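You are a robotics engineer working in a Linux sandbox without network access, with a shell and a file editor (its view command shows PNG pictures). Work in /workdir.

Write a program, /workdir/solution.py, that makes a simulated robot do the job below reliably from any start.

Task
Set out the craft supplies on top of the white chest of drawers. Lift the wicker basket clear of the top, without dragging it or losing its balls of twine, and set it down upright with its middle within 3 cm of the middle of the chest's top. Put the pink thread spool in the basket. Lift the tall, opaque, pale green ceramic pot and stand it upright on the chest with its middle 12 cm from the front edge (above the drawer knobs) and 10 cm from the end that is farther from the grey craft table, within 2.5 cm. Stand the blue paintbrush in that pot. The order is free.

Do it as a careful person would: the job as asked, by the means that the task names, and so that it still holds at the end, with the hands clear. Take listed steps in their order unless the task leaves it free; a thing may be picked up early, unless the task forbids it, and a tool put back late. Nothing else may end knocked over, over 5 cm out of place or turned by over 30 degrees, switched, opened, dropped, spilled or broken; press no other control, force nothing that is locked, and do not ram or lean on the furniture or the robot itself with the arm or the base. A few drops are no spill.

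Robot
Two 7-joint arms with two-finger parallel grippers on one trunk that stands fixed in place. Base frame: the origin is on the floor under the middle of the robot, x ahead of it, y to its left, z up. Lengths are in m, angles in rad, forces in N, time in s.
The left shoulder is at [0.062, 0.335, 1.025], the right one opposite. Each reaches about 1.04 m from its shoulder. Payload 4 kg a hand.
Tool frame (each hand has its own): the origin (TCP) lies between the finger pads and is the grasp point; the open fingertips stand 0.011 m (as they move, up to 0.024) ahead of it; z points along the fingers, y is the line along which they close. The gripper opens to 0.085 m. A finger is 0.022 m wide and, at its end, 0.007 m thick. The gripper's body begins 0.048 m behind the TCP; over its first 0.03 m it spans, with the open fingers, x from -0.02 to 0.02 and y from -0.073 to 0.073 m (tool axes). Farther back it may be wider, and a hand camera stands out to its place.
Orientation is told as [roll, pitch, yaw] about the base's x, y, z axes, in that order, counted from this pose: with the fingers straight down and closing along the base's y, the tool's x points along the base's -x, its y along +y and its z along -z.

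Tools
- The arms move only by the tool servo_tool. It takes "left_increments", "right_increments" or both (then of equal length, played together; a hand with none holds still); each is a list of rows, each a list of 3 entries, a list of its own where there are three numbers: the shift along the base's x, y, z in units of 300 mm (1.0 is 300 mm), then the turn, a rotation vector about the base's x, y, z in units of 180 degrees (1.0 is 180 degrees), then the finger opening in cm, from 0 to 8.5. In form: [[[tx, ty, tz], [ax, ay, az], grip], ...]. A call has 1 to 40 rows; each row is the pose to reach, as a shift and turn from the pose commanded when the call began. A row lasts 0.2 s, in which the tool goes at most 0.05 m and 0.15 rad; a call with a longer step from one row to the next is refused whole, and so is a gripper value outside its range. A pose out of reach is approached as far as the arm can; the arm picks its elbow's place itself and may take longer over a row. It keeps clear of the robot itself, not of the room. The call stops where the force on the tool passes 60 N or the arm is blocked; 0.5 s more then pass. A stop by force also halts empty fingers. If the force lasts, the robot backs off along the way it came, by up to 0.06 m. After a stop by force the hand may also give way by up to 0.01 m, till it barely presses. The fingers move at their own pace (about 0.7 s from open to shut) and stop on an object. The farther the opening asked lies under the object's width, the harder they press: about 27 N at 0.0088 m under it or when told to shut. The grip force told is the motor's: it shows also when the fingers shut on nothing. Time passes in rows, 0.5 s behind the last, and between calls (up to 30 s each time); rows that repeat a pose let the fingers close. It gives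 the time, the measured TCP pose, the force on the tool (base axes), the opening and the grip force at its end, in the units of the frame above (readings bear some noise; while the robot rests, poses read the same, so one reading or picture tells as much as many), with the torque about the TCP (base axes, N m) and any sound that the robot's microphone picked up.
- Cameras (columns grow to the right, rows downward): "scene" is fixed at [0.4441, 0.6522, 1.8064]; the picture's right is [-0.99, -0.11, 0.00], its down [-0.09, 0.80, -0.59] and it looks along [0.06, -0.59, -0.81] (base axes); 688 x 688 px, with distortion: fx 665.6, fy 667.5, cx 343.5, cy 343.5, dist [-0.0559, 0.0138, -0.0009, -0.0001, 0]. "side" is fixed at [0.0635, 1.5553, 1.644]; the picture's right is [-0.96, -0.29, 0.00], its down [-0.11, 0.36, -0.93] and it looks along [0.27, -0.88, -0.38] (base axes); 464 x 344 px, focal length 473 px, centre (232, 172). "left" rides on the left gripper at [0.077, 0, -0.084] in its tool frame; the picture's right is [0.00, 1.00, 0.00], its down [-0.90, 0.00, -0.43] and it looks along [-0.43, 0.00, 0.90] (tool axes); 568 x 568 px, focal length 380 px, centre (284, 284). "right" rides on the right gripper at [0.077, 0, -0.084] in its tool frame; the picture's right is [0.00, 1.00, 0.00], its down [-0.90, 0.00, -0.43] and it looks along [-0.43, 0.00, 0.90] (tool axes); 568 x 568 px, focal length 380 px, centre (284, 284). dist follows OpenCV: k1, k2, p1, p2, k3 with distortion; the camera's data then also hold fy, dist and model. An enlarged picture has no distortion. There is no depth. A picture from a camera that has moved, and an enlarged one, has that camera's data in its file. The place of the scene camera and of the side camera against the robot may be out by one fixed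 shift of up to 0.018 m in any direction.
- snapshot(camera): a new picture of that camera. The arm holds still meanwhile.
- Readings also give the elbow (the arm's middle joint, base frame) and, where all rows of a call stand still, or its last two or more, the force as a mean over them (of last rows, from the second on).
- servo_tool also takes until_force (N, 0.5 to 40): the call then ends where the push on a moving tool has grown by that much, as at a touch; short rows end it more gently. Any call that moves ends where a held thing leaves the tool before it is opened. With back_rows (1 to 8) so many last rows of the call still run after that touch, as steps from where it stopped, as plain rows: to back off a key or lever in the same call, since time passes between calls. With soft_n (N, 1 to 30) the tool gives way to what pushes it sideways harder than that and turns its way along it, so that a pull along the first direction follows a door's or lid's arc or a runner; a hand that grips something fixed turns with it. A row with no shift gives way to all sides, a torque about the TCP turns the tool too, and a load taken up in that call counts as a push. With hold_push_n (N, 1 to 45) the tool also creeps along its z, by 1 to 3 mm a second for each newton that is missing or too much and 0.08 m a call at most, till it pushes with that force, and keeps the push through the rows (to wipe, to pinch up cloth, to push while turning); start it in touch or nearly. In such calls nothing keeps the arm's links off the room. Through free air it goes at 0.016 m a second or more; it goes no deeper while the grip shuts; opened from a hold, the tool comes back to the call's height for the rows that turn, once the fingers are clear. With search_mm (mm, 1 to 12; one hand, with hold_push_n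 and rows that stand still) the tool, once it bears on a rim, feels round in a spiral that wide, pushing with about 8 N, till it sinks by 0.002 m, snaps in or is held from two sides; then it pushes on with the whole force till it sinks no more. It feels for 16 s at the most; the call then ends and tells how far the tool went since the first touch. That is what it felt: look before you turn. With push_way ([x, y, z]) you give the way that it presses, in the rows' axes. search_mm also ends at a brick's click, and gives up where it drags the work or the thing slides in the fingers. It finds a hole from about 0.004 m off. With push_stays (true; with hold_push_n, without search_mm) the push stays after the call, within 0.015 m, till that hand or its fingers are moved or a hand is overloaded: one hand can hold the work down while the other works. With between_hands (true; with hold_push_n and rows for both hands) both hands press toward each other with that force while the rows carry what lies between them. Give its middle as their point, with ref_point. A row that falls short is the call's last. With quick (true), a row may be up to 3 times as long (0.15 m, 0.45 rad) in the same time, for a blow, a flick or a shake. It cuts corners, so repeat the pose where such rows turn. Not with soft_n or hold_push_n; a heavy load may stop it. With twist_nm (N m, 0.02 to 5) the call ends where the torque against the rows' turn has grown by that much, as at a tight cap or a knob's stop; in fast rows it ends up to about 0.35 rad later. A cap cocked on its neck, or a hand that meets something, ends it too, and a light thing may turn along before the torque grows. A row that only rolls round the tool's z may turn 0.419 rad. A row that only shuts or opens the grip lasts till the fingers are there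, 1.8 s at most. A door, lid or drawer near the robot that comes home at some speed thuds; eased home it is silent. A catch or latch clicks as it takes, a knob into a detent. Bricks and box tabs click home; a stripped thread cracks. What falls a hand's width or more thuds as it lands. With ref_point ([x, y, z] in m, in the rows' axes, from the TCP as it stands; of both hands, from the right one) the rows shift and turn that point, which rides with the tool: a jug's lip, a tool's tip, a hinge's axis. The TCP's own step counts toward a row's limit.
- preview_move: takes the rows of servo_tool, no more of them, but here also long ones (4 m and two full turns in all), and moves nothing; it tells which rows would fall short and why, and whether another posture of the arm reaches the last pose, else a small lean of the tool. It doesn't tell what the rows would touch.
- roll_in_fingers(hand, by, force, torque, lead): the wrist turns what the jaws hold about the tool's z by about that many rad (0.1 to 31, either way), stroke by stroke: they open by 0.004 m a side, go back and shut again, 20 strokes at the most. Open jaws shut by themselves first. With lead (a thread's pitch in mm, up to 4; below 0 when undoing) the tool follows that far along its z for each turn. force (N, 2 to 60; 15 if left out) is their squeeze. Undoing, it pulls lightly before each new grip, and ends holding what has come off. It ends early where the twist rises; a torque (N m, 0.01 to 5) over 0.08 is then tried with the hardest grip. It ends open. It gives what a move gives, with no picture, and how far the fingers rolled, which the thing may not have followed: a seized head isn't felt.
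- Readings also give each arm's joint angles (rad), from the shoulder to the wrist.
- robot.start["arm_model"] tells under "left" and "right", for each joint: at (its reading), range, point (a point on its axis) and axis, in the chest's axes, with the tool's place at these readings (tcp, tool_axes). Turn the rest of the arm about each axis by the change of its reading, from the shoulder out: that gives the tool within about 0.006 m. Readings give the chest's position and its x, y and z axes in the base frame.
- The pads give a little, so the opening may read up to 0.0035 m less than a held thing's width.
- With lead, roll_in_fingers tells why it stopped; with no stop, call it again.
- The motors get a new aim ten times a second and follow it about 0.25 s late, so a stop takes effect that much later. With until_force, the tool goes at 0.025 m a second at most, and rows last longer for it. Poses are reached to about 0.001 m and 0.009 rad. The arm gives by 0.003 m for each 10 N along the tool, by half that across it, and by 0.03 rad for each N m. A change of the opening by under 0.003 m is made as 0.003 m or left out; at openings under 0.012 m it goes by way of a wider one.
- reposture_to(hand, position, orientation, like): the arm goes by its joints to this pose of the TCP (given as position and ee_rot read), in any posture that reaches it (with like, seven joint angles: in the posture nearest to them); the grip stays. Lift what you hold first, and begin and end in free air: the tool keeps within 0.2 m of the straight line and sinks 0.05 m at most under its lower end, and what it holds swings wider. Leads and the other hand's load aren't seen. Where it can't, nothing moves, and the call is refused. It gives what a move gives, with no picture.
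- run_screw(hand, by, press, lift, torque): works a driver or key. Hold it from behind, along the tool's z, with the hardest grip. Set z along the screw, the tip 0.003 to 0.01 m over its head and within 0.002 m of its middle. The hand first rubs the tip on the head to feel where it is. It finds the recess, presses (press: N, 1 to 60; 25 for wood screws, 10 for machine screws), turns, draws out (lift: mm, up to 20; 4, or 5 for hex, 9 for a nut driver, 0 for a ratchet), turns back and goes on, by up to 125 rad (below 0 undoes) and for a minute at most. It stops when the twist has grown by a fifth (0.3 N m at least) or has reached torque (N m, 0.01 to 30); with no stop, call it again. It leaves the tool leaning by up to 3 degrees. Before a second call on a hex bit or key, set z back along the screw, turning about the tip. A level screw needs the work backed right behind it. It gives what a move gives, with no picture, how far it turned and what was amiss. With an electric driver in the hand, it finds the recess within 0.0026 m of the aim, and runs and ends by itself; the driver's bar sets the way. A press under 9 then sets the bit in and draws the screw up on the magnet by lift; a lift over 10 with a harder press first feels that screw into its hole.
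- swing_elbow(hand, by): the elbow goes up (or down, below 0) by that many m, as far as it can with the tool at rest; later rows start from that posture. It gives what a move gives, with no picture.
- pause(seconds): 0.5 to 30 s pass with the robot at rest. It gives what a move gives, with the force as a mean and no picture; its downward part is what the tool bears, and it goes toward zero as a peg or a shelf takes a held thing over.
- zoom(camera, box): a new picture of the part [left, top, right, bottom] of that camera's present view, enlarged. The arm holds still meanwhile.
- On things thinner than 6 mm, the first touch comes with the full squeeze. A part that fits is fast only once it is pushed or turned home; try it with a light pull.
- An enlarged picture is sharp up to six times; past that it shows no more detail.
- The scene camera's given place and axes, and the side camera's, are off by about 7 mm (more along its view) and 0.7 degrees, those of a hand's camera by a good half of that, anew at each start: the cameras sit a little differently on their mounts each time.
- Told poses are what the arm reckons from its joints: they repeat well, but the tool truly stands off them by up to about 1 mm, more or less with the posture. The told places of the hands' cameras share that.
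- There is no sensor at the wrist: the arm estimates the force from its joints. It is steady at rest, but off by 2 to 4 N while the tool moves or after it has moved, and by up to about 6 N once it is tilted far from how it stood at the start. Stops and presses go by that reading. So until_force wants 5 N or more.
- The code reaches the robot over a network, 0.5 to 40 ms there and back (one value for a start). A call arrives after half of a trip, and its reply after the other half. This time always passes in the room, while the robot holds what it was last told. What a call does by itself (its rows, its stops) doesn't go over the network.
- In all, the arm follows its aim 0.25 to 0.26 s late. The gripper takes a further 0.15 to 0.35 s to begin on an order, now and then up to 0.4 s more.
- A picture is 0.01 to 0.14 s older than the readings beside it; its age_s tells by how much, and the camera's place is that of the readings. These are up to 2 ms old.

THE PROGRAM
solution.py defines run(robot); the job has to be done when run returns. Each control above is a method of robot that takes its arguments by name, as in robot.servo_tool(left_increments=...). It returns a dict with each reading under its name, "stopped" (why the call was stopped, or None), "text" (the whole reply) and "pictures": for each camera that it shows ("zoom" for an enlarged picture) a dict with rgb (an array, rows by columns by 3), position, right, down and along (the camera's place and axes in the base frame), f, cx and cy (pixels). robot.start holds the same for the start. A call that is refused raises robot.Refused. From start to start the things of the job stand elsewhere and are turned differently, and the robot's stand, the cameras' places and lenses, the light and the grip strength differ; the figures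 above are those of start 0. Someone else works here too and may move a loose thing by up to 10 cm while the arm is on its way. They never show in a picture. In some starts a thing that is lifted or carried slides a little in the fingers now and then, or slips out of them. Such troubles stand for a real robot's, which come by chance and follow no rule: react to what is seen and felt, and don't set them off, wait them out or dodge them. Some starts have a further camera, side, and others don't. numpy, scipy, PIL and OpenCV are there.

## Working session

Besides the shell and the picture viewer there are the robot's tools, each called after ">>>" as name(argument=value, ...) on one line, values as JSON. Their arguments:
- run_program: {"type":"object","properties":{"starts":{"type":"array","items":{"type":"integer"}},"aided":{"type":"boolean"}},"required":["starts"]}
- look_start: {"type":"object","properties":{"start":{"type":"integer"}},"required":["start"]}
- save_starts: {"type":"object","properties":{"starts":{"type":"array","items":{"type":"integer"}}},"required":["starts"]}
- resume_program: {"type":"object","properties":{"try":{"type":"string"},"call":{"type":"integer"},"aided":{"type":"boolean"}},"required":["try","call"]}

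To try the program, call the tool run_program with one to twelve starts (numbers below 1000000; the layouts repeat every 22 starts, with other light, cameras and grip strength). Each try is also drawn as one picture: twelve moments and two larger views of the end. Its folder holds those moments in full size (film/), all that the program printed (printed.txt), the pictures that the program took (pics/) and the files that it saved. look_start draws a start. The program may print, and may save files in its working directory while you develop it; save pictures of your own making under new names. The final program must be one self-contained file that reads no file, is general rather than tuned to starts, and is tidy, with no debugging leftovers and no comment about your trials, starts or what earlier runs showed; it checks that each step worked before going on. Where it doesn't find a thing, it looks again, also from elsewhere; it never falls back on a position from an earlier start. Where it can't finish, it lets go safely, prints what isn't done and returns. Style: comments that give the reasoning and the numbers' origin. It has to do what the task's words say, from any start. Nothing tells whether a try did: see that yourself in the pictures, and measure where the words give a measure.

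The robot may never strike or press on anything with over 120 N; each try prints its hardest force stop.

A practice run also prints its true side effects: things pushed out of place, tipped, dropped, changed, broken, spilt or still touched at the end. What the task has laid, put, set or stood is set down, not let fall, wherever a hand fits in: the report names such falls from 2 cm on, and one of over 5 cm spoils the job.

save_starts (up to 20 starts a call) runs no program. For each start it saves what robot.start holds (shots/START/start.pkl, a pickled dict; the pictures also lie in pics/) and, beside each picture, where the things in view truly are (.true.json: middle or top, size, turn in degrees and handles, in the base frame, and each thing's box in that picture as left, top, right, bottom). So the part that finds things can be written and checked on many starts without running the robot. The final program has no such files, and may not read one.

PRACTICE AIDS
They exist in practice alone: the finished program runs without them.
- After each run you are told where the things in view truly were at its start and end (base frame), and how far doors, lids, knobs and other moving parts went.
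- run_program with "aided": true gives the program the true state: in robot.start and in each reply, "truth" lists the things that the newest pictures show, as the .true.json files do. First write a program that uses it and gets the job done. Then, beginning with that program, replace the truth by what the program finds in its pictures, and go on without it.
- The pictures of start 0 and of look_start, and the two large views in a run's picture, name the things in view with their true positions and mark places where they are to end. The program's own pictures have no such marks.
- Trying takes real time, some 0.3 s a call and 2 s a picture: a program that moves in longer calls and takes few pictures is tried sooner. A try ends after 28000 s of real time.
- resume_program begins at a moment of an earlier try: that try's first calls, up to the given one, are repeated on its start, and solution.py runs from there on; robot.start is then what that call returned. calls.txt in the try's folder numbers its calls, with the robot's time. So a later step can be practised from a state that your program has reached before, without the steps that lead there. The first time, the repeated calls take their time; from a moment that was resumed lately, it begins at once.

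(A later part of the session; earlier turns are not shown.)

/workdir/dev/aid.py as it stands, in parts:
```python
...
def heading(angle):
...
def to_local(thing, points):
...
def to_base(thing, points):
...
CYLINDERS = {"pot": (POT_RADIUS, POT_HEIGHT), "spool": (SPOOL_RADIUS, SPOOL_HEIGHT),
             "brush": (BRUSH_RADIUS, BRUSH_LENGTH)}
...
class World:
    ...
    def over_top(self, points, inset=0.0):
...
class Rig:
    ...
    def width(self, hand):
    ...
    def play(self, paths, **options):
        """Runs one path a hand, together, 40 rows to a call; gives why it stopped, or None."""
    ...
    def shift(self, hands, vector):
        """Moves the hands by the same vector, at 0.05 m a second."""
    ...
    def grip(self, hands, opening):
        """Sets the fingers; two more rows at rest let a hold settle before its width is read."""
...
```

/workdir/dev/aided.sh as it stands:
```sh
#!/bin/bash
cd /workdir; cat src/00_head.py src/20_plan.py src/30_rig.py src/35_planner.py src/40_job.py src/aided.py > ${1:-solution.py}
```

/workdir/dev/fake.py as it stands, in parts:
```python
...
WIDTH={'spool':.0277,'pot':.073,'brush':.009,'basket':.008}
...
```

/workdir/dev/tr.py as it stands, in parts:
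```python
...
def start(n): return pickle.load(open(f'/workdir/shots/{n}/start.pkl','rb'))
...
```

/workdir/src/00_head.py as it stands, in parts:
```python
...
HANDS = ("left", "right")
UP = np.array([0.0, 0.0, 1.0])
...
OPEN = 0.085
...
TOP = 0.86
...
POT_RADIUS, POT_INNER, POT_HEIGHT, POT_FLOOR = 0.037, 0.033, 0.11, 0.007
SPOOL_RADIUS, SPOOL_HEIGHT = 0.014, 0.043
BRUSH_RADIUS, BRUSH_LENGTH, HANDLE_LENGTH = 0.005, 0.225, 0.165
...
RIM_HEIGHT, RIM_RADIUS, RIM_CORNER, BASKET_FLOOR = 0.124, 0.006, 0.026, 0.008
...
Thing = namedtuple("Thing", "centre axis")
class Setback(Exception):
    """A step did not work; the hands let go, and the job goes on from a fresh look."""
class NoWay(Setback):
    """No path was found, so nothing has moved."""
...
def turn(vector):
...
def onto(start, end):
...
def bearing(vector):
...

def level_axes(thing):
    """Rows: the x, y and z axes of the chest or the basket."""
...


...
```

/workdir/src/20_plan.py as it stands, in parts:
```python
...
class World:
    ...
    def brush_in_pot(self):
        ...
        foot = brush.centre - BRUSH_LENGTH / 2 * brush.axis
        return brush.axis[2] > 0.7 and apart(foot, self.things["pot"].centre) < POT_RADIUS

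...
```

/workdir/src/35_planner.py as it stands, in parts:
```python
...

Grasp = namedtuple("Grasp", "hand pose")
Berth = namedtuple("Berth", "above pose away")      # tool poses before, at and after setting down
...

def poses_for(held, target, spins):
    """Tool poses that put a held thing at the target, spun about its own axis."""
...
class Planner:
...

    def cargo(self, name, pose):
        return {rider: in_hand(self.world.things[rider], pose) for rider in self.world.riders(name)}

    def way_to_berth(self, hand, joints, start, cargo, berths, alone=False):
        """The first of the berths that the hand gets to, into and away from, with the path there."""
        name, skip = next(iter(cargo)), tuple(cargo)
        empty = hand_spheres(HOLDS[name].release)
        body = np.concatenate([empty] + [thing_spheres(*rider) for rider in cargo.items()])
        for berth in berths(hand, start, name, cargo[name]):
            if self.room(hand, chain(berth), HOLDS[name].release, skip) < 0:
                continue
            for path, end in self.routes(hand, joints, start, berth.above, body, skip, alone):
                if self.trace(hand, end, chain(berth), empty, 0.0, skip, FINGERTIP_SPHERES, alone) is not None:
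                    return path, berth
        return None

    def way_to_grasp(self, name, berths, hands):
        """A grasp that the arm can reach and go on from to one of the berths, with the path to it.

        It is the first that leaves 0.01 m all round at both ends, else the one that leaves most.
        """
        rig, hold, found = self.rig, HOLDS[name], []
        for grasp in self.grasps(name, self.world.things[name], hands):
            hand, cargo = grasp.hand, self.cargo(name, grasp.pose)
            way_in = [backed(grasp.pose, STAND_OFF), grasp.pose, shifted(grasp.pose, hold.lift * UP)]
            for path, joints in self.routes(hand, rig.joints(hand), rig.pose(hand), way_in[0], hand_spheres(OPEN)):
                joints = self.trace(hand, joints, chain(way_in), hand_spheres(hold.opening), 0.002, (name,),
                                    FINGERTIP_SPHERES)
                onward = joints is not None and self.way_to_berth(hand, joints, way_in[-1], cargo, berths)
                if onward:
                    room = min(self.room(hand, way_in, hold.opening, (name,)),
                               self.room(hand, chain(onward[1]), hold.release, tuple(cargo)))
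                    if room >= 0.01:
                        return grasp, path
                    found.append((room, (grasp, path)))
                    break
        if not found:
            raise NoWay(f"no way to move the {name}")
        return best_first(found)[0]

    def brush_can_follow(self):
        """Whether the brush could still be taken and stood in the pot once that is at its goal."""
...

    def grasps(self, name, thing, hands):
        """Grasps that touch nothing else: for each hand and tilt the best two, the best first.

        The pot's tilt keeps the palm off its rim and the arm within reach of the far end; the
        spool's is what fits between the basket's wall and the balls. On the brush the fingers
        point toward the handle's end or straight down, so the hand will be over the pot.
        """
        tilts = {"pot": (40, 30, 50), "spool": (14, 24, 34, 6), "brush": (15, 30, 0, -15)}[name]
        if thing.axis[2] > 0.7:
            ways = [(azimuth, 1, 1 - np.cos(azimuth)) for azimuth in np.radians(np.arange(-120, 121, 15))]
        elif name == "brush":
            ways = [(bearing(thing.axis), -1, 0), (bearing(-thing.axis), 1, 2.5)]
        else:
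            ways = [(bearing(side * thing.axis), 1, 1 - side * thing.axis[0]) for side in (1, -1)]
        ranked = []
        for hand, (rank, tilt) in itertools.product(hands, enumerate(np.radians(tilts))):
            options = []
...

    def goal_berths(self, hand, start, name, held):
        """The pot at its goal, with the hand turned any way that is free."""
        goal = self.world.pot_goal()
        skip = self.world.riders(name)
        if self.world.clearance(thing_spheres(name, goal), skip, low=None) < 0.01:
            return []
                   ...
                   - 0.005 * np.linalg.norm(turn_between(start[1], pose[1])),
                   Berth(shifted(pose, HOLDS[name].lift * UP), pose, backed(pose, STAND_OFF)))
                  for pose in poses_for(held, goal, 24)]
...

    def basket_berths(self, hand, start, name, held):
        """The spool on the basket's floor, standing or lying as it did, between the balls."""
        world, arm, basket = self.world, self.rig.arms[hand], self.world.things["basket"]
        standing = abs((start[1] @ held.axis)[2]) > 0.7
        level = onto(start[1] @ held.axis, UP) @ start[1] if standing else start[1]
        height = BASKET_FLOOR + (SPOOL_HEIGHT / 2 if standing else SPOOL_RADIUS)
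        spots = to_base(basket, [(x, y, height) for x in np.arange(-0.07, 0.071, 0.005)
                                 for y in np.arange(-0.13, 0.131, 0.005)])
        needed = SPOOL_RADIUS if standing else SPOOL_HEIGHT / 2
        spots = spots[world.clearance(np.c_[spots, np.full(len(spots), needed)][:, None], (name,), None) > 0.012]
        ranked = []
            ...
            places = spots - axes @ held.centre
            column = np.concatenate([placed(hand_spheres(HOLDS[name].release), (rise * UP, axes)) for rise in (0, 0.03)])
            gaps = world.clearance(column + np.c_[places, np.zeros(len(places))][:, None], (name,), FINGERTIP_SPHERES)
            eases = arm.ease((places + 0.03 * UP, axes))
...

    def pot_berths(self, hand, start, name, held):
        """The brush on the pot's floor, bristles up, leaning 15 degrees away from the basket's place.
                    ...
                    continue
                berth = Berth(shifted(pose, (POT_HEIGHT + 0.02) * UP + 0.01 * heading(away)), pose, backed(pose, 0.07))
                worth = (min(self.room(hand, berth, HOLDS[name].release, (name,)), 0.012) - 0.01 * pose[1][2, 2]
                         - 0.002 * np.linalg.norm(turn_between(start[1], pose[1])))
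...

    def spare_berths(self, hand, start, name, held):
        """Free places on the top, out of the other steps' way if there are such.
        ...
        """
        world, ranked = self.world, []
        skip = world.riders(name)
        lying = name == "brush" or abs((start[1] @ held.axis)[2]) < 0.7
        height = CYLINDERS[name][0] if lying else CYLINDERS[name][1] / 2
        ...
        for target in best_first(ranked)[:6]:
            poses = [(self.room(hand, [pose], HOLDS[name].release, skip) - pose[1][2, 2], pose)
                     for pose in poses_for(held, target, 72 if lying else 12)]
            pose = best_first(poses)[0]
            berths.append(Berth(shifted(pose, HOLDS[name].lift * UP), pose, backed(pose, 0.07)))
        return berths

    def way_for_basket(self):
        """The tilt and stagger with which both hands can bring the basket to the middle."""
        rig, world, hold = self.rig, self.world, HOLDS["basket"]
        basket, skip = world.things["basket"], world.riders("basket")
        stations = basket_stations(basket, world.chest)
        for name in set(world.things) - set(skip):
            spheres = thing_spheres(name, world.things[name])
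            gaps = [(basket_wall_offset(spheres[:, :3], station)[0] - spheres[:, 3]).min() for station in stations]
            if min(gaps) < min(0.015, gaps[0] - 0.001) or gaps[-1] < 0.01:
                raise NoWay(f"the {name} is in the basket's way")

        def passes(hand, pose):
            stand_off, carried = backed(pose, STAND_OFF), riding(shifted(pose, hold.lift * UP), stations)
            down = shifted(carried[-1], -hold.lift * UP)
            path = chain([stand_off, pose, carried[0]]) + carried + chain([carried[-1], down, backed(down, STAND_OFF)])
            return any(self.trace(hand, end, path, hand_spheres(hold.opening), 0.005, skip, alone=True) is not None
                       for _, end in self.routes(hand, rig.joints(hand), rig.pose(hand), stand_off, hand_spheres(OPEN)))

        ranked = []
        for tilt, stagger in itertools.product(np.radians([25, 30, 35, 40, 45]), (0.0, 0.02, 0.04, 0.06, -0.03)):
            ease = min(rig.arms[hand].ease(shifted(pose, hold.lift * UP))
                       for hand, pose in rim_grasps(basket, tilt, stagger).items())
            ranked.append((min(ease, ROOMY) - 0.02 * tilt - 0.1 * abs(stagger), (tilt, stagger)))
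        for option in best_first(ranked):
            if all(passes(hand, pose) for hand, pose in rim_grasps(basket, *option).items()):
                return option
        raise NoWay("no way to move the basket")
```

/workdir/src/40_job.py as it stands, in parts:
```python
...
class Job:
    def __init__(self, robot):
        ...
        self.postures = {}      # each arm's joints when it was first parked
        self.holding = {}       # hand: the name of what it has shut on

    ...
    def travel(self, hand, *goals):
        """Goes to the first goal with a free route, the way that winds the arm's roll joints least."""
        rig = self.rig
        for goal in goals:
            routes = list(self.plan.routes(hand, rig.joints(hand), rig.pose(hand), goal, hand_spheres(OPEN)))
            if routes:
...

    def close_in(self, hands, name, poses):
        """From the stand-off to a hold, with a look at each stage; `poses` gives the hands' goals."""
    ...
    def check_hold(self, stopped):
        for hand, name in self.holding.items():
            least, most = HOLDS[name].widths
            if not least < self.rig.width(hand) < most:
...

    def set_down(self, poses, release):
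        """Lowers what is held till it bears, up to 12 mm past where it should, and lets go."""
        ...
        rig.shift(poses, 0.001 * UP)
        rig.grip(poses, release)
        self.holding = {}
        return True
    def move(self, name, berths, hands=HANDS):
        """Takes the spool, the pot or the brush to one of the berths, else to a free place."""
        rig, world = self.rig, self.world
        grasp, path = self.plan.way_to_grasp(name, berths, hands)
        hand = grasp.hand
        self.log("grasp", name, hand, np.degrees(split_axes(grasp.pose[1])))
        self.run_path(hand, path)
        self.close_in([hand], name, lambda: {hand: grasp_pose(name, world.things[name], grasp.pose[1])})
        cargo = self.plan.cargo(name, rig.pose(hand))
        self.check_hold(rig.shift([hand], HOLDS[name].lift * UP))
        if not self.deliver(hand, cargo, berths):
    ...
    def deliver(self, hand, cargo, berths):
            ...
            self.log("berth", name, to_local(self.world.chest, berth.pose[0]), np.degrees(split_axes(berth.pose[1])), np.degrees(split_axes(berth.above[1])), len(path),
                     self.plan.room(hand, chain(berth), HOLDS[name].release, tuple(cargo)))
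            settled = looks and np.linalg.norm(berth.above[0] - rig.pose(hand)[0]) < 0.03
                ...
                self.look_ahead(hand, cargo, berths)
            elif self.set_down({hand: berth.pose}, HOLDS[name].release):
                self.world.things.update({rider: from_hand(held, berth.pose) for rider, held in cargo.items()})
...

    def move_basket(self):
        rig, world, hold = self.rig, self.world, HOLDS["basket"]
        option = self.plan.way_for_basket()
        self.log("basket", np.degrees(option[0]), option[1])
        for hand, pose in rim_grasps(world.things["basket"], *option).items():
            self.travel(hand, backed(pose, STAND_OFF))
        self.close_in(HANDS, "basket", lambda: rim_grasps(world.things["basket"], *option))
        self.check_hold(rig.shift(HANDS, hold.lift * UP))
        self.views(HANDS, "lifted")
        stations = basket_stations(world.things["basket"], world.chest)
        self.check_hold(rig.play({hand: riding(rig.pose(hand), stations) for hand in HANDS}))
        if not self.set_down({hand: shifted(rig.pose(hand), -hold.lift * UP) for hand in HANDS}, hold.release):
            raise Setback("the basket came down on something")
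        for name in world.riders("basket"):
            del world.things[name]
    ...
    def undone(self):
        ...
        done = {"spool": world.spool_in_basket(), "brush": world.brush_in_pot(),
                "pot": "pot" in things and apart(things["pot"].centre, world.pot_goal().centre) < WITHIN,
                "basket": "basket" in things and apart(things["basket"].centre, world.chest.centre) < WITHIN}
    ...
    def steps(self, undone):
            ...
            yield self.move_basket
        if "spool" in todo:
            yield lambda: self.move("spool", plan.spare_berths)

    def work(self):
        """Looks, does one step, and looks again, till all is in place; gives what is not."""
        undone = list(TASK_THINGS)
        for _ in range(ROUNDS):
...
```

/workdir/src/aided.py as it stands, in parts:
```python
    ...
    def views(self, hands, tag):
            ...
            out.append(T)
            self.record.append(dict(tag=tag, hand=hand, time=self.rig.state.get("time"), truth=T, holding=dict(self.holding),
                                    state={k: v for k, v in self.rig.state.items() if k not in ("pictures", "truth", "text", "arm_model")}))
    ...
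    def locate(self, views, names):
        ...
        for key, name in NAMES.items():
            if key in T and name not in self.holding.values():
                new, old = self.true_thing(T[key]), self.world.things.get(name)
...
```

View /workdir/runs/010_start3/film.png

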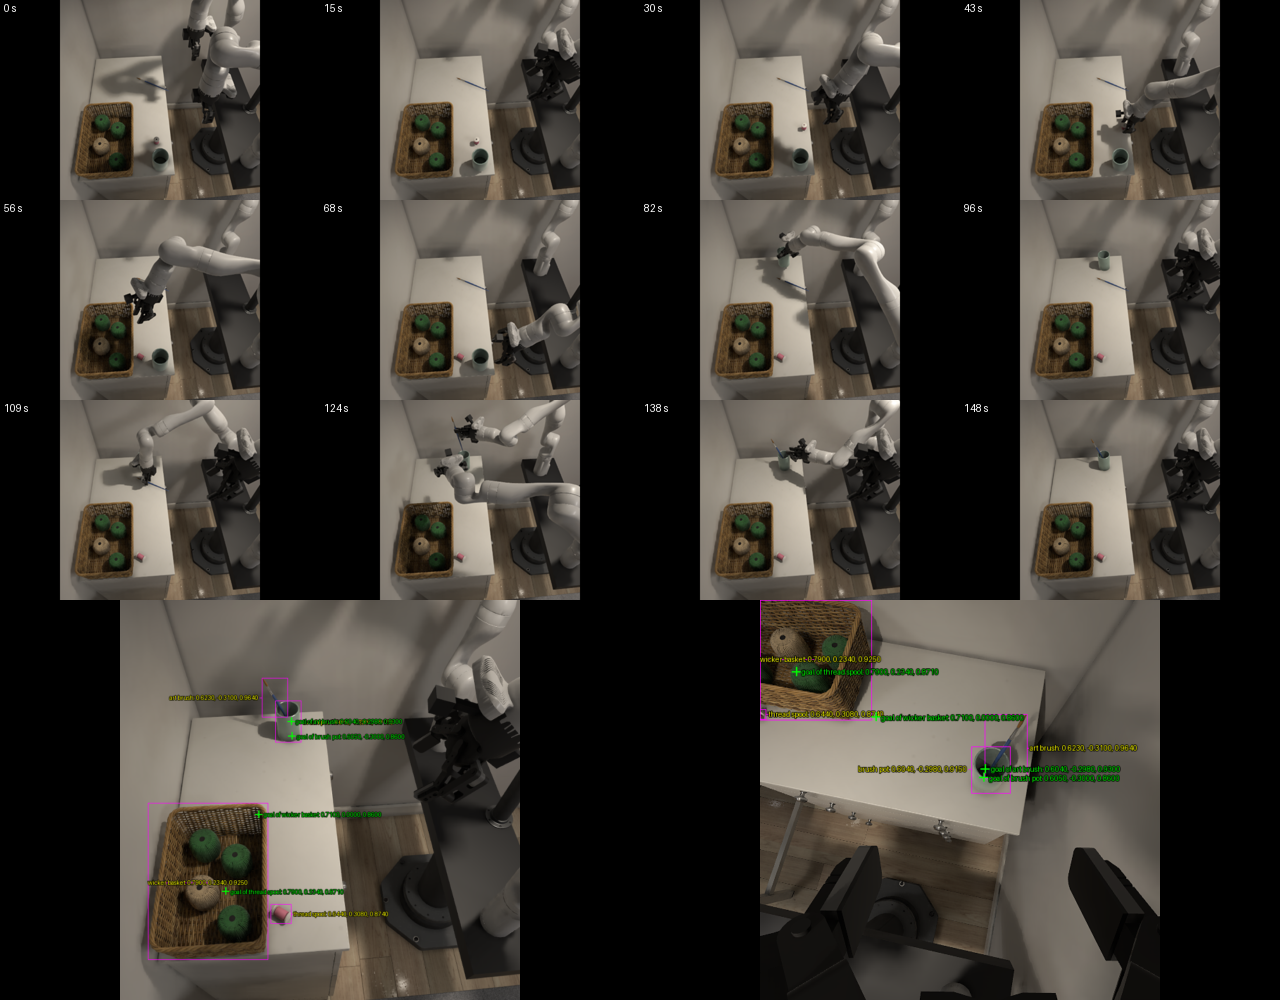

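```bash
cd /workdir; cp -r src src_v2; python - <<'E'
s=open('src/35_planner.py').read()
a=s.index('Grasp = namedtuple'); b=s.index('def poses_for')
s=s[:a]+'''Grasp = namedtuple("Grasp", "hand pose hold")
Berth = namedtuple("Berth", "above pose away")      # tool poses before, at and after setting down

# The opening on the way in, the widths that tell a good hold, the opening that lets go, and the
# first lift. The pot's clears a lying brush; each is low, so that a slip does no harm.
Hold = namedtuple("Hold", "name opening widths release lift")
HOLDS = {"spool": Hold("spool", 0.055, (0.020, 0.036), 0.038, 0.02),
         "pot": Hold("pot", OPEN, (0.064, 0.079), OPEN, 0.035),
         "brush": Hold("brush", 0.03, (0.003, 0.014), 0.03, 0.03),
         "basket": Hold("basket", 0.05, (0.003, 0.016), 0.05, 0.045)}
SPOOL_BY_ITS_ENDS = Hold("spool", 0.066, (0.036, 0.052), 0.054, 0.02)
STAND_OFF = 0.10    # from here the hand camera has the grasp point in the middle of its picture
ROOMY = 0.02        # a gap that leaves nothing to wish for


def other(hand):
    return HANDS[hand == "left"]


def best_first(entries):
    """The items of (worth, item) pairs."""
    return [item for _, item in sorted(entries, key=lambda entry: -entry[0])]


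def hold_on(name, held):
    return SPOOL_BY_ITS_ENDS if name == "spool" and abs(held.axis[1]) > 0.7 else HOLDS[name]


def clamped(held):
    """A thing's place in the hand once the fingers have centred it and turned it square."""
    return Thing(held.centre * [1, 0, 1], unit(held.axis * ([0, 1, 0] if abs(held.axis[1]) > 0.7 else [1, 0, 1])))


def following(pose, before, now):
    """A pose that has moved and turned a little as the thing has."""
    spin = turn(np.cross(before.axis, now.axis) * np.sign(before.axis @ now.axis) * UP)
    return now.centre + spin @ (pose[0] - before.centre), spin @ pose[1]


def pot_grasps(pot):
    """Groups of (awkwardness, pose), the usual group first; likewise for the spool and the brush.

    2 cm under the rim, so that the pot hangs from the pads. The tilt keeps the palm off the
    rim, and the arm within reach of the chest's far end.
    """
    place = pot.centre + (POT_HEIGHT / 2 - 0.02) * pot.axis
    for tilt in np.radians([40, 30, 50]):
        if standing(pot):
            ways = [(azimuth, tilt) for azimuth in np.radians(np.arange(-120, 121, 15))]
        else:
            ways = [(bearing(side * pot.axis), side * (tilt - np.pi / 2)) for side in (1, -1)]
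        yield [(1 - np.cos(way[0]), (place, tool_axes(*way))) for way in ways]


def spool_grasps(spool):
    """In the fingertips and tilted little, to fit between the basket's wall and the balls.

    A lying spool is so light that it turns square in fingers that come up to 20 degrees askew.
    """
    if standing(spool):
        ways = [(azimuth, 0.0) for azimuth in np.radians(np.arange(-120, 121, 15))]
        point, depth = spool.centre + 0.008 * UP, tip_reach(0.028) - 0.012
    else:
        ways = [(bearing(spool.axis) + quarter * np.pi / 2 + 0.35 * skew, 3 * (quarter % 2) + 2 * abs(skew))
                for quarter in range(4) for skew in (0, 1, -1)]
        point, depth = spool.centre, tip_reach(0.028) - 0.006
    for tilt in np.radians([14, 24, 34, 6, 45]):
        yield [(awkward + 1 - np.cos(azimuth), backed((point, tool_axes(azimuth, tilt)), depth))
               for azimuth, awkward in ways if np.cos(azimuth) > -0.51]


def brush_grasps(brush):
    """With the fingertips at the top, 0.145 m from the handle's end: the pot is 0.11 m high.

    The fingers point toward that end or straight down, so the hand will be over the pot. A hold
    nearer to the end serves only to bring the brush out of a tight place.
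    """
    for reach, tilt in itertools.product((0.145, 0.10, 0.055), np.radians([15, 30, 0, -15])):
        point = brush.centre + (reach - BRUSH_LENGTH / 2) * brush.axis - BRUSH_RADIUS * UP
        ways = [(0.0, tool_axes(bearing(brush.axis), -tilt)), (2.5, tool_axes(bearing(-brush.axis), tilt))]
        yield [(awkward, (point - axes @ [0.011 * np.clip(-10 * axes[2, 0], -1, 1), 0.0, tip_reach(0.02)], axes))
               for awkward, axes in ways]


'''+s[b:]

a=s.index('    def cargo(self'); b=s.index('    def brush_can_follow')
s=s[:a]+'''    def cargo(self, name, pose):
        cargo = {rider: in_hand(self.world.things[rider], pose) for rider in self.world.riders(name)}
        return {**cargo, name: clamped(cargo[name])}

    def way_to_berth(self, hand, joints, start, cargo, berths, alone=False):
        """The first of the berths that the hand gets to, into and away from, with the path there."""
        (name, held), skip = next(iter(cargo.items())), tuple(cargo)
        hold = hold_on(name, held)
        empty = hand_spheres(hold.release)
        body = np.concatenate([empty] + [thing_spheres(*rider) for rider in cargo.items()])
        for berth in berths(hand, start, hold, held):
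            if self.room(hand, chain(berth), hold.release, skip) < 0:
                continue
            for path, end in self.routes(hand, joints, start, berth.above, body, skip, alone):
                if self.trace(hand, end, chain(berth), empty, 0.0, skip, FINGERTIP_SPHERES, alone) is not None:
                    return path, berth
        return None

    def way_to_grasp(self, name, berths, hands):
        """A grasp that the arm can reach and go on from to one of the berths, with the path to it.

        It is the first that leaves 0.01 m all round at both ends, else the one that leaves most.
        """
        rig, found = self.rig, []
        for grasp in self.grasps(name, self.world.things[name], hands):
            (hand, pose, hold), cargo = grasp, self.cargo(name, grasp.pose)
            way_in = [backed(pose, STAND_OFF), pose, shifted(pose, hold.lift * UP)]
            for path, joints in self.routes(hand, rig.joints(hand), rig.pose(hand), way_in[0], hand_spheres(OPEN)):
                joints = self.trace(hand, joints, chain(way_in), hand_spheres(hold.opening), 0.002, (name,),
                                    FINGERTIP_SPHERES)
                onward = joints is not None and self.way_to_berth(hand, joints, way_in[-1], cargo, berths)
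                if onward:
                    room = min(self.room(hand, way_in, hold.opening, (name,)),
                               self.room(hand, chain(onward[1]), hold.release, tuple(cargo)))
                    if room >= 0.01:
                        return grasp, path
                    found.append((room, (grasp, path)))
                    break
        if not found:
            raise NoWay(f"no way to move the {name}")
        return best_first(found)[0]

'''+s[b:]

a=s.index('    def grasps(self'); b=s.index('    def goal_berths')
s=s[:a]+'''    def grasps(self, name, thing, hands):
        """Grasps that touch nothing else: for each hand the best two of each group, the best first."""
        groups = list({"pot": pot_grasps, "spool": spool_grasps, "brush": brush_grasps}[name](thing))
        ranked = []
        for hand, (rank, group) in itertools.product(hands, enumerate(groups)):
            options = []
            for awkward, pose in group:
                hold = hold_on(name, in_hand(thing, pose))
                room = self.room(hand, [backed(pose, back) for back in (0, 0.03, 0.06, STAND_OFF)], hold.opening, (name,))
                if room > 0.002:
                    worth = min(room, 0.012) - 0.001 * (rank + awkward + 3 * hands.index(hand))
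                    options.append((worth, Grasp(hand, pose, hold)))
            ranked += sorted(options, key=lambda entry: -entry[0])[:2]
        return best_first(ranked)

'''+s[b:]

s=s.replace('''    def goal_berths(self, hand, start, name, held):
        """The pot at its goal, with the hand turned any way that is free."""
        goal = self.world.pot_goal()
        skip = self.world.riders(name)
        if self.world.clearance(thing_spheres(name, goal), skip, low=None) < 0.01:''','''    def goal_berths(self, hand, start, hold, held):
        """The pot at its goal, with the hand turned any way that is free."""
        goal, skip = self.world.pot_goal(), self.world.riders("pot")
        if self.world.clearance(thing_spheres("pot", goal), skip, low=None) < 0.01:''')
s=s.replace("Berth(shifted(pose, HOLDS[name].lift * UP), pose, backed(pose, STAND_OFF))","Berth(shifted(pose, hold.lift * UP), pose, backed(pose, STAND_OFF))")
s=s.replace('''    def basket_berths(self, hand, start, name, held):''','''    def basket_berths(self, hand, start, hold, held):''')
s=s.replace('''        standing = abs((start[1] @ held.axis)[2]) > 0.7
        level = onto(start[1] @ held.axis, UP) @ start[1] if standing else start[1]
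        height = BASKET_FLOOR + (SPOOL_HEIGHT / 2 if standing else SPOOL_RADIUS)''','''        upright, skip = standing(from_hand(held, start)), ("spool",)
        level = onto(start[1] @ held.axis, UP) @ start[1] if upright else start[1]
        height = BASKET_FLOOR + (SPOOL_HEIGHT / 2 if upright else SPOOL_RADIUS)''')
s=s.replace("needed = SPOOL_RADIUS if standing else","needed = SPOOL_RADIUS if upright else")
s=s.replace("np.full(len(spots), needed)][:, None], (name,), None)","np.full(len(spots), needed)][:, None], skip, None)")
s=s.replace("placed(hand_spheres(HOLDS[name].release), (rise * UP, axes))","placed(hand_spheres(hold.release), (rise * UP, axes))")
s=s.replace("np.zeros(len(places))][:, None], (name,), FINGERTIP_SPHERES)","np.zeros(len(places))][:, None], skip, FINGERTIP_SPHERES)")
s=s.replace("def pot_berths(self, hand, start, name, held):","def pot_berths(self, hand, start, hold, held):")
s=s.replace("(POT_HEIGHT + 0.02) * UP + 0.01","(POT_HEIGHT + 0.025) * UP + 0.01")
s=s.replace("self.room(hand, berth, HOLDS[name].release, (name,))",'self.room(hand, berth, hold.release, ("brush",))')
s=s.replace("def spare_berths(self, hand, start, name, held):","def spare_berths(self, hand, start, hold, held):")
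s=s.replace('''        world, ranked = self.world, []
        skip = world.riders(name)
        lying = name == "brush" or abs((start[1] @ held.axis)[2]) < 0.7''','''        world, name, ranked = self.world, hold.name, []
        skip = world.riders(name)
        lying = name == "brush" or name == "spool" and not standing(from_hand(held, start))''')
s=s.replace("self.room(hand, [pose], HOLDS[name].release, skip) - pose[1][2, 2]","self.room(hand, [pose], hold.release, skip) - pose[1][2, 2]")
s=s.replace("Berth(shifted(pose, HOLDS[name].lift * UP), pose, backed(pose, 0.07))","Berth(shifted(pose, hold.lift * UP), pose, backed(pose, 0.07))")
a=s.index('    def way_for_basket')
s=s[:a]+'''    def way_for_basket(self):
        """The two grasps and the lift with which the hands can bring the basket to the middle.

        It passes 0.03 m over a spool or a brush that is in its way, but not over the pot.
        """
        rig, world, hold = self.rig, self.world, HOLDS["basket"]
        basket, skip, lift = world.things["basket"], world.riders("basket"), hold.lift
        stations = basket_stations(basket, world.chest)
        for name in set(world.things) - set(skip):
            spheres = thing_spheres(name, world.things[name])
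            gaps = [(basket_wall_offset(spheres[:, :3], station)[0] - spheres[:, 3]).min() for station in stations]
            if min(gaps) < min(0.015, gaps[0] - 0.001):
                lift = max(lift, (spheres[:, 2] + spheres[:, 3]).max() - TOP + 0.03)
            if gaps[-1] < 0.008 or lift > 0.08:
                raise NoWay(f"the {name} is in the basket's way")

        def passes(hand, pose):
            stand_off, carried = backed(pose, STAND_OFF), riding(shifted(pose, lift * UP), stations)
            down = shifted(carried[-1], -lift * UP)
            path = chain([stand_off, pose, carried[0]]) + carried + chain([carried[-1], down, backed(down, STAND_OFF)])
            return any(self.trace(hand, end, path, hand_spheres(hold.opening), 0.005, skip, alone=True) is not None
                       for _, end in self.routes(hand, rig.joints(hand), rig.pose(hand), stand_off, hand_spheres(OPEN)))

        ranked = []
        for tilt, stagger in itertools.product(np.radians([25, 30, 35, 40, 45, 50]), (0.0, 0.02, 0.04, 0.06, -0.03)):
            poses = rim_grasps(basket, tilt, stagger)
            ease = min(rig.arms[hand].ease(shifted(pose, lift * UP)) for hand, pose in poses.items())
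            ranked.append((min(ease, ROOMY) - 0.02 * tilt - 0.1 * abs(stagger), poses))
        for poses in best_first(ranked):
            if all(passes(hand, pose) for hand, pose in poses.items()):
                return poses, lift
        raise NoWay("no way to move the basket")
'''
open('src/35_planner.py','w').write(s)

s=open('src/00_head.py').read()
s=s.replace('''def level_axes(thing):''','''def standing(thing):
    return abs(thing.axis[2]) > 0.7


def level_axes(thing):''')
open('src/00_head.py','w').write(s)
s=open('src/20_plan.py').read()
s=s.replace("return brush.axis[2] > 0.7 and apart","return standing(brush) and apart")
open('src/20_plan.py','w').write(s)

s=open('src/40_job.py').read()
s=s.replace("self.holding = {}       # hand: the name of what it has shut on","self.holding = {}       # hand: its hold on what it has shut on")
a=s.index('    def close_in'); b=s.index('    def set_down')
s=s[:a]+'''    def close_in(self, hold, poses):
        """From the stand-off to a hold at these poses, with a look and a correction at each stage."""
        rig, name, planned = self.rig, hold.name, self.world.things[hold.name]
        hands = list(poses)

        def goals(back):
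            return {hand: backed(following(pose, planned, self.world.things[name]), back) for hand, pose in poses.items()}

        self.confirm(hands, name, 0.015)
        rig.asked.update(dict.fromkeys(hands, hold.opening))
        if rig.feel(goals(NEAR), 0.004) > 0.006:
            raise Setback(f"a hand met something on its way to the {name}")
        self.confirm(hands, name, 0.008)
        # The brush is thin, so the fingertips feel for the top beside it and then just clear it.
        beyond = 0.004 if name == "brush" else 0.0
        left = rig.feel(goals(-beyond), 0.003 + beyond)
        self.log("approach left", name, left)
        if left > 0.005 + beyond:
            raise Setback(f"a hand met something on its way to the {name}")
        if beyond:
            rig.shift(hands, 0.0015 * UP)
        self.confirm(hands, name, 0.008, needed=False)
        rig.grip(hands, 0.0)
        self.holding = dict.fromkeys(hands, hold)
        self.log("grip", name, [(rig.width(hand), rig.pose(hand)[0]) for hand in hands])
        self.check_hold(None)

    def check_hold(self, stopped):
        for hand, hold in self.holding.items():
            if not hold.widths[0] < self.rig.width(hand) < hold.widths[1]:
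                raise Setback(f"the {hand} hand has no hold on the {hold.name}")
        if stopped:
            raise Setback(f"the carry was stopped ({stopped})")

'''+s[b:]
s=s.replace("def set_down(self, poses, release):","def set_down(self, poses):")
s=s.replace('''        rig.grip(poses, release)
''','''        rig.grip(poses, next(iter(self.holding.values())).release)
''')
s=s.replace('''        rig, world = self.rig, self.world
        grasp, path = self.plan.way_to_grasp(name, berths, hands)
        hand = grasp.hand
        self.log("grasp", name, hand, np.degrees(split_axes(grasp.pose[1])))''','''        rig = self.rig
        (hand, pose, hold), path = self.plan.way_to_grasp(name, berths, hands)
        self.log("grasp", name, hand, np.degrees(split_axes(pose[1])), hold.opening, berths.__name__)''')
s=s.replace("self.close_in([hand], name, lambda: {hand: grasp_pose(name, world.things[name], grasp.pose[1])})","self.close_in(hold, {hand: pose})")
s=s.replace("rig.shift([hand], HOLDS[name].lift * UP)","rig.shift([hand], hold.lift * UP)")
s=s.replace("chain(berth), HOLDS[name].release, tuple(cargo)))","chain(berth), self.holding[hand].release, tuple(cargo)))")
s=s.replace("self.set_down({hand: berth.pose}, HOLDS[name].release)","self.set_down({hand: berth.pose})")
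a=s.index('    def move_basket'); b=s.index('        for name in world.riders("basket"):')
s=s[:a]+'''    def move_basket(self):
        rig, world = self.rig, self.world
        poses, lift = self.plan.way_for_basket()
        self.log("basket", np.degrees(split_axes(poses["left"][1])), lift)
        for hand, pose in poses.items():
            self.travel(hand, backed(pose, STAND_OFF))
        self.close_in(HOLDS["basket"], poses)
        self.check_hold(rig.shift(HANDS, lift * UP))
        stations = basket_stations(world.things["basket"], world.chest)
        self.check_hold(rig.play({hand: riding(rig.pose(hand), stations) for hand in HANDS}))
        if not self.set_down({hand: shifted(rig.pose(hand), -lift * UP) for hand in HANDS}):
            raise Setback("the basket came down on something")
'''+s[b:]
s=s.replace('''        for hand, name in self.holding.items():
            rig.grip([hand], HOLDS[name].release)''','''        for hand, hold in self.holding.items():
            rig.grip([hand], hold.release)''')
s=s.replace('''"pot": "pot" in things and apart(things["pot"].centre, world.pot_goal().centre) < WITHIN,''','''"pot": "pot" in things and standing(things["pot"])
                and apart(things["pot"].centre, world.pot_goal().centre) < WITHIN,''')
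s=s.replace('''        if "spool" in todo:
            yield lambda: self.move("spool", plan.spare_berths)
''','''        if "spool" in todo:
            yield lambda: self.move("spool", plan.spare_berths)
        if "pot" in things and any(name in todo and thing_distance(things["pot"].centre, name, things[name]) < 0.14
                                   for name in ("spool", "brush")):
            yield lambda: self.move("pot", plan.spare_berths)
''')
open('src/40_job.py','w').write(s)
s=open('src/aided.py').read()
s=s.replace("name not in self.holding.values()","name not in [h.name for h in self.holding.values()]")
s=s.replace("holding=dict(self.holding)","holding={k: h.name for k, h in self.holding.items()}")
open('src/aided.py','w').write(s)
E
grep -n "HOLDS\[name\]" src/*.py; cat dev/fake.py
```

```text
src/35_planner.py:30:    return SPOOL_BY_ITS_ENDS if name == "spool" and abs(held.axis[1]) > 0.7 else HOLDS[name]
"""Kinematic stand-in for the robot, to test the planner on many layouts."""
import sys,os,time; sys.path.insert(0,'/workdir/dev')
os.environ['OMP_NUM_THREADS']='1'; os.environ['OPENBLAS_NUM_THREADS']='1'
from aid import *; import aid
from tr import truth,start
KEY={v:k for k,v in NAMES.items()}
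WIDTH={'spool':.0277,'pot':.073,'brush':.009,'basket':.008}
class Fake:
    class Refused(Exception): pass
    def __init__(s,n,seed=0):
        st=start(n); T=truth(n); s.t=0; rng=np.random.default_rng(seed*100+n)
        s.start={k:v for k,v in st.items() if k!='pictures'}; s.start['truth']=list(T.values())
        s.rig=Rig(s); s.q={h:s.rig.joints(h) for h in HANDS}; s.p={h:s.rig.pose(h) for h in HANDS}; s.w={h:OPEN for h in HANDS}
        s.world=World(); s.world.chest=Thing(np.array(T['chest of drawers top']['top']),heading(0))
        s.T=s.world.things; s.T.update({NAMES[k]:Job.true_thing(None,t) for k,t in T.items() if k in NAMES}); s.held={}
        s.moved=None
        if seed:
            name=rng.choice(['basket','pot','spool','brush','brush'])
            for _ in range(200):
                t=s.T[name]; new=Thing(t.centre+heading(rng.uniform(0,6.3))*rng.uniform(.03,.1),turn(UP*rng.normal()*(.1 if name=='basket' else .2))@t.axis)
                if name=='basket':
                    c=to_base(new,[(x*.124,y*.18,0) for x in(-1,1) for y in(-1,1)]); l=to_local(s.world.chest,c)
                    ok=l[:,0].max()<.225 and np.abs(l[:,1]).max()<.46 and all((basket_wall_offset(thing_spheres(k,s.T[k])[:,:3]*[1,1,0]+[0,0,1],new)[0]-thing_spheres(k,s.T[k])[:,3]).min()>.015 for k in CYLINDERS)
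                else:
                    sp=thing_spheres(name,new)
                    ok=s.world.over_top(new.centre,.03) and s.world.clearance(sp,(name,),None)>.012 and (basket_wall_offset(sp[:,:3]*[1,1,0]+[0,0,1],s.T['basket'])[0]-sp[:,3]).min()>.012
                if ok: s.T[name]=new; s.moved=(str(name),np.round(to_local(s.world.chest,new.centre)[:2],3).tolist(),round(float(np.degrees(bearing(new.axis))))); break
    def reply(s,stopped=None):
        r={'time':round(s.t,1),'stopped':stopped}
        for h in HANDS:
            r[h+'_position']=s.p[h][0]; r[h+'_ee_rot']=Rotation.from_matrix(s.p[h][1]@DOWN_POSE).as_euler('xyz'); r[h+'_joint angles']=s.q[h]; r[h+'_gripper_width']=s.w[h]; r[h+'_wrist_force']=[0,0,0]
        return r
    def snapshot(s,camera):
        r=s.reply(); r['truth']=[]
        for n,t in s.T.items():
            tilt=np.degrees(np.arcsin(t.axis[2])) if n=='brush' else 0
            r['truth'].append(dict(name=KEY[n],centre=t.centre.round(4).tolist(),yaw=round(np.degrees(bearing(t.axis))-90*(n=='basket'),1),tilt=tilt))
        return r
    def reposture_to(s,hand,position,orientation,like):
        A=s.rig.arms[hand]; g=[]; dev=0; low=9; p0=s.p[hand][0]; p1=np.array(position)
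        for u in np.linspace(0,1,20):
            pts,_,tcp,tool=A.forward(s.q[hand]+(np.array(like)-s.q[hand])*u)
            g.append(s.world.clearance(np.concatenate([link_spheres(pts),placed(hand_spheres(OPEN),(tcp,tool))])))
            d=p1-p0; dev=max(dev,np.linalg.norm(tcp-p0-d*np.clip((tcp-p0)@d/max(d@d,1e-9),0,1))); low=min(low,tcp[2]-min(p0[2],p1[2]))
        if min(g)<.02 or dev>.18 or low<-.045: print(f'   FAKE: reposture gap {min(g):.3f} dev {dev:.3f} low {low:.3f}',s.q[hand].round(2))
        s.q[hand]=np.array(like); s.p[hand]=(p1,Rotation.from_euler('xyz',orientation).as_matrix()@DOWN_POSE); s.w[hand]=OPEN; s.t+=3; return s.reply()
    def servo_tool(s,left_increments=None,right_increments=None,until_force=None):
        rows={h:r for h,r in zip(HANDS,(left_increments,right_increments)) if r}; stopped=None
        for h,R in rows.items():
            p0=s.p[h]
            down=until_force and h in s.held and R[-1][0][2]<0 and len(R)<40
            for sh,ro,g in R:
                pose=(p0[0]+np.array(sh)*.3,turn(np.array(ro)*np.pi)@p0[1])
                assert np.linalg.norm(pose[0]-s.p[h][0])<.05 and np.linalg.norm(turn_between(s.p[h][1],pose[1]))<.15
                if down and pose[0][2]<p0[0][2]+R[-1][0][2]*.3+.0115: stopped='touch'; break
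                got=s.rig.arms[h].follow(s.q[h],pose)
                if got is None: print('   FAKE: unreachable',h,pose[0].round(3),s.q[h].round(2)); stopped='short'; break
                s.q[h],s.p[h]=got[0],pose
            g=R[-1][2]/100
            if g==0 and h not in s.held:
                n=min(s.T,key=lambda n:thing_distance(s.p[h][0]+.015*s.p[h][1][:,2],n,s.T[n])+(.02 if n=='brush' and s.T[n].axis[2]>.5 else 0))
                s.held[h]=(n,{k:in_hand(s.T[k],s.p[h]) for k in s.world.riders(n)})
            if h in s.held:
                n,c=s.held[h]; s.T.update({k:from_hand(v,s.p[h]) for k,v in c.items()})
                if g>0:
                    del s.held[h]
                    if n=='basket': s.T[n]=Thing(np.r_[s.T[n].centre[:2],TOP],heading(bearing(s.T[n].axis)))
                    if n=='brush' and s.T[n].axis[2]>.7:
                        a=heading(bearing(s.T[n].axis)); ax=.87*UP+.493*a; s.T[n]=Thing(s.T['pot'].centre-.048*UP-.029*a+ax*.1125,ax)
                    elif n=='brush': s.T[n]=Thing(np.r_[s.T[n].centre[:2],.865],heading(bearing(s.T[n].axis)))
                    elif n!='basket': s.T[n]=Thing(s.T[n].centre-.002*UP,UP)
            s.w[h]=WIDTH[s.held[h][0]] if h in s.held else g
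        s.t+=.2*len(R)+.5
        return s.reply(stopped)
def one(a):
    n,seed=a; L=[]
    Job.log=lambda self,*a:L.append(' '.join(map(str,a))); np.set_printoptions(precision=3,suppress=True,linewidth=200)
    f=Fake(n,seed); t=time.process_time(); job=Job(f); Job.record=[]
    import io,contextlib; buf=io.StringIO()
    with contextlib.redirect_stdout(buf): undone=job.work()
    steps=[l.split()[1][:2]+l.split()[2][0] if l.startswith('grasp') else l.split()[-1][2:5] if l.startswith('berth') else 'ba' if l.startswith('basket') else '<'+l[:44]+'>' for l in L if l.startswith(('grasp','berth','basket','SETBACK','NOWAY'))]
    return f"{n} {seed} {f.moved} undone={undone} t={f.t:.0f} cpu={time.process_time()-t:.0f} {' '.join(steps[:24])} {buf.getvalue()[:200] if 'FAKE' in buf.getvalue() else ''}",L
if __name__=='__main__':
    from multiprocessing import Pool
    ns=eval(sys.argv[1]); seeds=eval(sys.argv[2]); jobs=[(n,s) for s in seeds for n in ns]
    with Pool(2) as P:
        for r,L in P.imap(one,jobs):
            print(r,flush=True)
            if len(jobs)==1: print('\n'.join(l for l in L if not l.startswith('look')))
```

```bash
cd /workdir; python - <<'E'
s=open('dev/fake.py').read()
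s=s.replace("rng=np.random.default_rng(seed*100+n)","rng=np.random.default_rng(abs(seed)*100+n+5000*(seed<0))")
s=s.replace("        if seed:\n","""        if seed<0:
            name=['spool','spool','brush','pot'][(-seed-1)%4]; b=s.T['basket']
            for _ in range(2000):
                ax=heading(rng.uniform(0,6.3)); r=CYLINDERS[name][0]
                if name=='spool': c=to_base(b,[rng.uniform(-.18,-.1),rng.uniform(-.25,.2),r])
                else: c=to_base(s.world.chest,[rng.uniform(-.2,.1),rng.uniform(-.36,.1 if name=='brush' else .3),r])
                new=Thing(c,ax); sp=thing_spheres(name,new)
                if s.world.over_top(c,.02) and s.world.clearance(sp,(name,),None)>-.002 and (basket_wall_offset(sp[:,:3],b)[0]).min()>0:
                    s.T[name]=new; s.moved=(name,np.round(to_local(s.world.chest,c)[:2],3).tolist(),round(float(np.degrees(bearing(ax)))),round(float(s.world.clearance(sp,(name,),None)),3)); break
        if seed>0:
""")
s=s.replace("""tilt=np.degrees(np.arcsin(t.axis[2])) if n=='brush' else 0
""","""tilt=np.degrees(np.arcsin(t.axis[2])) if n=='brush' else 0 if n=='basket' or standing(t) else 90
""")
s=s.replace("-90*(n=='basket'),1)","-90*(n!='brush'),1)")
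s=s.replace("s.held[h]=(n,{k:in_hand(s.T[k],s.p[h]) for k in s.world.riders(n)})","s.held[h]=(n,{k:(clamped if k==n!='basket' else lambda x:x)(in_hand(s.T[k],s.p[h])) for k in s.world.riders(n)})")
s=s.replace("elif n!='basket': s.T[n]=Thing(s.T[n].centre-.002*UP,UP)","elif n!='basket': s.T[n]=Thing(s.T[n].centre-.0005*UP,UP if standing(s.T[n]) else heading(bearing(s.T[n].axis)))")
s=s.replace("s.w[h]=WIDTH[s.held[h][0]] if h in s.held else g","s.w[h]=(.043 if s.held[h][0]=='spool' and abs(s.held[h][1]['spool'].axis[1])>.7 else WIDTH[s.held[h][0]]) if h in s.held else g")
s=s.replace("l.split()[1][:2]+l.split()[2][0] if l.startswith('grasp') else l.split()[-1][2:5] if l.startswith('berth')","l.split()[1][:2]+l.split()[2][0]+'E'*('0.066' in l)+'>'+l.split()[-1][:2] if l.startswith('grasp') else l.split()[-1][2:5] if l.startswith('berth')")
s=s.replace("'<'+l[:44]+'>'","'<'+l[:8]+l[-22:]*l.startswith('NOWAY')+l[8:44]*l.startswith('SETB')+'>'")
open('dev/fake.py','w').write(s)
E
sh dev/aided.sh dev/aid.py; time python dev/fake.py "range(22)" "[0,-1,-2]" 2>&1 | cut -c1-230
```

```text
< truncated: earlier output is in /tmp/bash_jobs.1000/5c734fd925c0/stdout >
2 <SETBACK the spool c
13 -1 ('spool', [-0.084, 0.363], 81, 0.012) undone=[] t=198 cpu=8 <NOWAY no way to move the spool> brr>sp 02 02 <NOWAY no way to move the spool> pol>go 02 02 spl>ba 007 007 001 brr>po 016 016 ba 
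14 -1 ('spool', [-0.042, -0.007], 26, 0.063) undone=[] t=164 cpu=8 spl>ba 012 012 pol>go 02 02 brr>po 02 02 ba 
15 -1 ('spool', [-0.04, 0.057], -37, 0.029) undone=[] t=160 cpu=6 splE>ba 001 <SETBACK the spool could not be put in its pl> pol>go 02 02 brr>po 017 017 ba 
16 -1 ('spool', [-0.076, 0.213], -113, 0.031) undone=[] t=156 cpu=6 spl>ba 002 001 pol>go 02 02 brr>po 02 02 ba 
17 -1 ('spool', [-0.041, -0.051], -100, 0.03) undone=[] t=186 cpu=26 <NOWAY no way to move the spool> pol>go 02 02 <NOWAY no way to move the spool> brr>po 02 02 <NOWAY no way to move the spool> <NOWAY this in the basket's way> spr
18 -1 ('spool', [-0.072, -0.052], 115, 0.062) undone=[] t=192 cpu=13 splE>ba 006 006 brr>sp 02 02 pol>go 02 02 brr>po 016 016 ba 
19 -1 ('spool', [-0.098, 0.179], 179, 0.048) undone=[] t=156 cpu=7 spl>ba 010 002 pol>go 02 02 brr>po 02 02 ba 
20 -1 ('spool', [-0.078, 0.31], -77, 0.026) undone=[] t=159 cpu=5 spl>ba 002 001 pol>go 02 02 brr>po 017 017 ba 
21 -1 ('spool', [-0.046, 0.349], 96, 0.009) undone=[] t=165 cpu=12 <NOWAY no way to move the spool> pol>go 02 02 <NOWAY no way to move the spool> brr>po 018 018 <NOWAY no way to move the spool> ba spl>ba 012 012 
0 -2 ('spool', [-0.084, 0.279], 103, 0.02) undone=[] t=162 cpu=8 <NOWAY no way to move the spool> pol>go 02 02 splE>ba 004 004 brr>po 017 017 ba 
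1 -2 ('spool', [-0.066, 0.136], 165, 0.017) undone=[] t=230 cpu=29 <NOWAY no way to move the spool> brr>sp 02 02 <NOWAY no way to move the spool> pol>go 02 02 <NOWAY no way to move the spool> brr>po 016 016 <NOWAY no way to move t
2 -2 ('spool', [-0.095, 0.374], -61, 0.049) undone=[] t=167 cpu=4 spl>ba 012 002 pol>go 02 02 brr>po 017 017 ba 
3 -2 ('spool', [-0.075, 0.303], -167, 0.025) undone=[] t=155 cpu=6 spl>ba 008 005 pol>go 02 02 brr>po 02 02 ba 
4 -2 ('spool', [-0.074, 0.029], -39, 0.056) undone=[] t=166 cpu=8 spl>ba 007 004 001 pol>go 02 02 brr>po 017 017 ba 
5 -2 ('spool', [-0.072, 0.314], 98, 0.029) undone=['spool'] t=817 cpu=51 <NOWAY no way to move the spool> pol>go 02 02 <NOWAY no way to move the spool> brr>po 02 02 <NOWAY no way to move the spool> ba spl>ba 012 02 02 <SETBACK the
6 -2 ('spool', [-0.072, 0.076], -67, 0.027) undone=[] t=197 cpu=30 splE>ba 004 004 brr>sp 02 02 pol>go 02 02 brr>po 015 015 ba 
7 -2 ('spool', [-0.087, 0.304], -88, 0.031) undone=[] t=170 cpu=16 <NOWAY no way to move the spool> pol>go 02 02 <NOWAY no way to move the spool> brr>po 017 017 <NOWAY no way to move the spool> ba spl>ba 007 005 <SETBACK the spool
8 -2 ('spool', [-0.095, 0.055], -96, 0.052) undone=[] t=155 cpu=14 spl>ba 009 002 pol>go 02 02 brr>po 02 02 ba 
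9 -2 ('spool', [-0.08, 0.185], -86, 0.037) undone=[] t=158 cpu=9 splE>ba 001 <SETBACK the spool could not be put in its pl> pol>go 02 02 brr>po 02 02 ba 
10 -2 ('spool', [-0.052, 0.26], 140, 0.004) undone=['spool'] t=822 cpu=39 <NOWAY no way to move the spool> pol>go 02 02 <NOWAY no way to move the spool> brr>po 015 015 <NOWAY no way to move the spool> ba spl>ba 012 02 02 <SETBACK 
11 -2 ('spool', [-0.049, 0.23], 151, 0.0) undone=['spool'] t=813 cpu=50 <NOWAY no way to move the spool> pol>go 02 02 <NOWAY no way to move the spool> brr>po 02 02 <NOWAY no way to move the spool> ba spl>ba 012 02 02 <SETBACK the 
12 -2 ('spool', [-0.073, 0.266], 55, 0.027) undone=[] t=165 cpu=8 spl>ba 010 002 pol>go 02 02 brr>po 015 015 ba 
13 -2 ('spool', [-0.099, 0.14], 12, 0.05) undone=[] t=191 cpu=9 spl>ba 006 002 brr>sp 02 02 pol>go 02 02 brr>po 016 016 ba 
14 -2 ('spool', [-0.053, 0.019], 119, 0.049) undone=[] t=164 cpu=14 splE>ba 009 008 pol>go 02 02 brr>po 02 02 ba 
15 -2 ('spool', [-0.054, 0.07], 116, 0.025) undone=[] t=190 cpu=21 <NOWAY no way to move the spool> pol>go 02 02 <NOWAY no way to move the spool> brr>po 017 017 <NOWAY no way to move the spool> <NOWAY this in the
Still running in the background as job /tmp/bash_jobs.1000/5c734fd925c0 (pid 3208).
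```

```bash
cd /workdir; kill -- -$(cat /tmp/bash_jobs.1000/5c734fd925c0/pid); python - <<'E'
s=open('src/35_planner.py').read()
s=s.replace('''        upright, skip = standing(from_hand(held, start)), ("spool",)
        level = onto(start[1] @ held.axis, UP) @ start[1] if upright else start[1]
''','''        axis, upright, skip = start[1] @ held.axis, standing(from_hand(held, start)), ("spool",)
        level = onto(axis, UP if upright else heading(bearing(axis))) @ start[1]
        if hold == SPOOL_BY_ITS_ENDS:
            level = tool_axes(0.0, 0.4)
''')
open('src/35_planner.py','w').write(s)
E
sh dev/aided.sh dev/aid.py; time timeout 500 python dev/fake.py "[5,10,11,15,9,7]" "[-2]" 2>&1 | sed 's/<NOWAY no way to move the spool>/NWs/g' | cut -c1-330
```

```text
5 -2 ('spool', [-0.072, 0.314], 98, 0.029) undone=[] t=164 cpu=21 NWs pol>go 02 02 NWs brr>po 02 02 NWs ba spl>ba 012 012 
10 -2 ('spool', [-0.052, 0.26], 140, 0.004) undone=[] t=168 cpu=5 NWs pol>go 02 02 NWs brr>po 015 015 NWs ba spl>ba 012 012 
11 -2 ('spool', [-0.049, 0.23], 151, 0.0) undone=[] t=160 cpu=14 NWs pol>go 02 02 NWs brr>po 02 02 NWs ba spl>ba 012 012 
15 -2 ('spool', [-0.054, 0.07], 116, 0.025) undone=[] t=184 cpu=17 NWs pol>go 02 02 NWs brr>po 017 017 NWs <NOWAY this in the basket's way> splE>sp 02 02 spl>ba 007 007 ba 
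9 -2 ('spool', [-0.08, 0.185], -86, 0.037) undone=[] t=185 cpu=27 NWs pol>go 02 02 NWs brr>po 02 02 NWs <NOWAY this in the basket's way> splE>sp 02 02 spl>ba 007 007 ba 
7 -2 ('spool', [-0.087, 0.304], -88, 0.031) undone=[] t=164 cpu=13 NWs pol>go 02 02 NWs brr>po 017 017 NWs ba spl>ba 007 007 bash: kill: (-3208) - No such process

real	0m50.670s
user	1m38.140s
sys	0m0.235s
```

```bash
cd /workdir; sh dev/aided.sh; (nohup python dev/fake.py "range(22)" "[0,-1,-3,-4]" > dev/fake1.out 2>&1 &); echo started
```

```text
started
```

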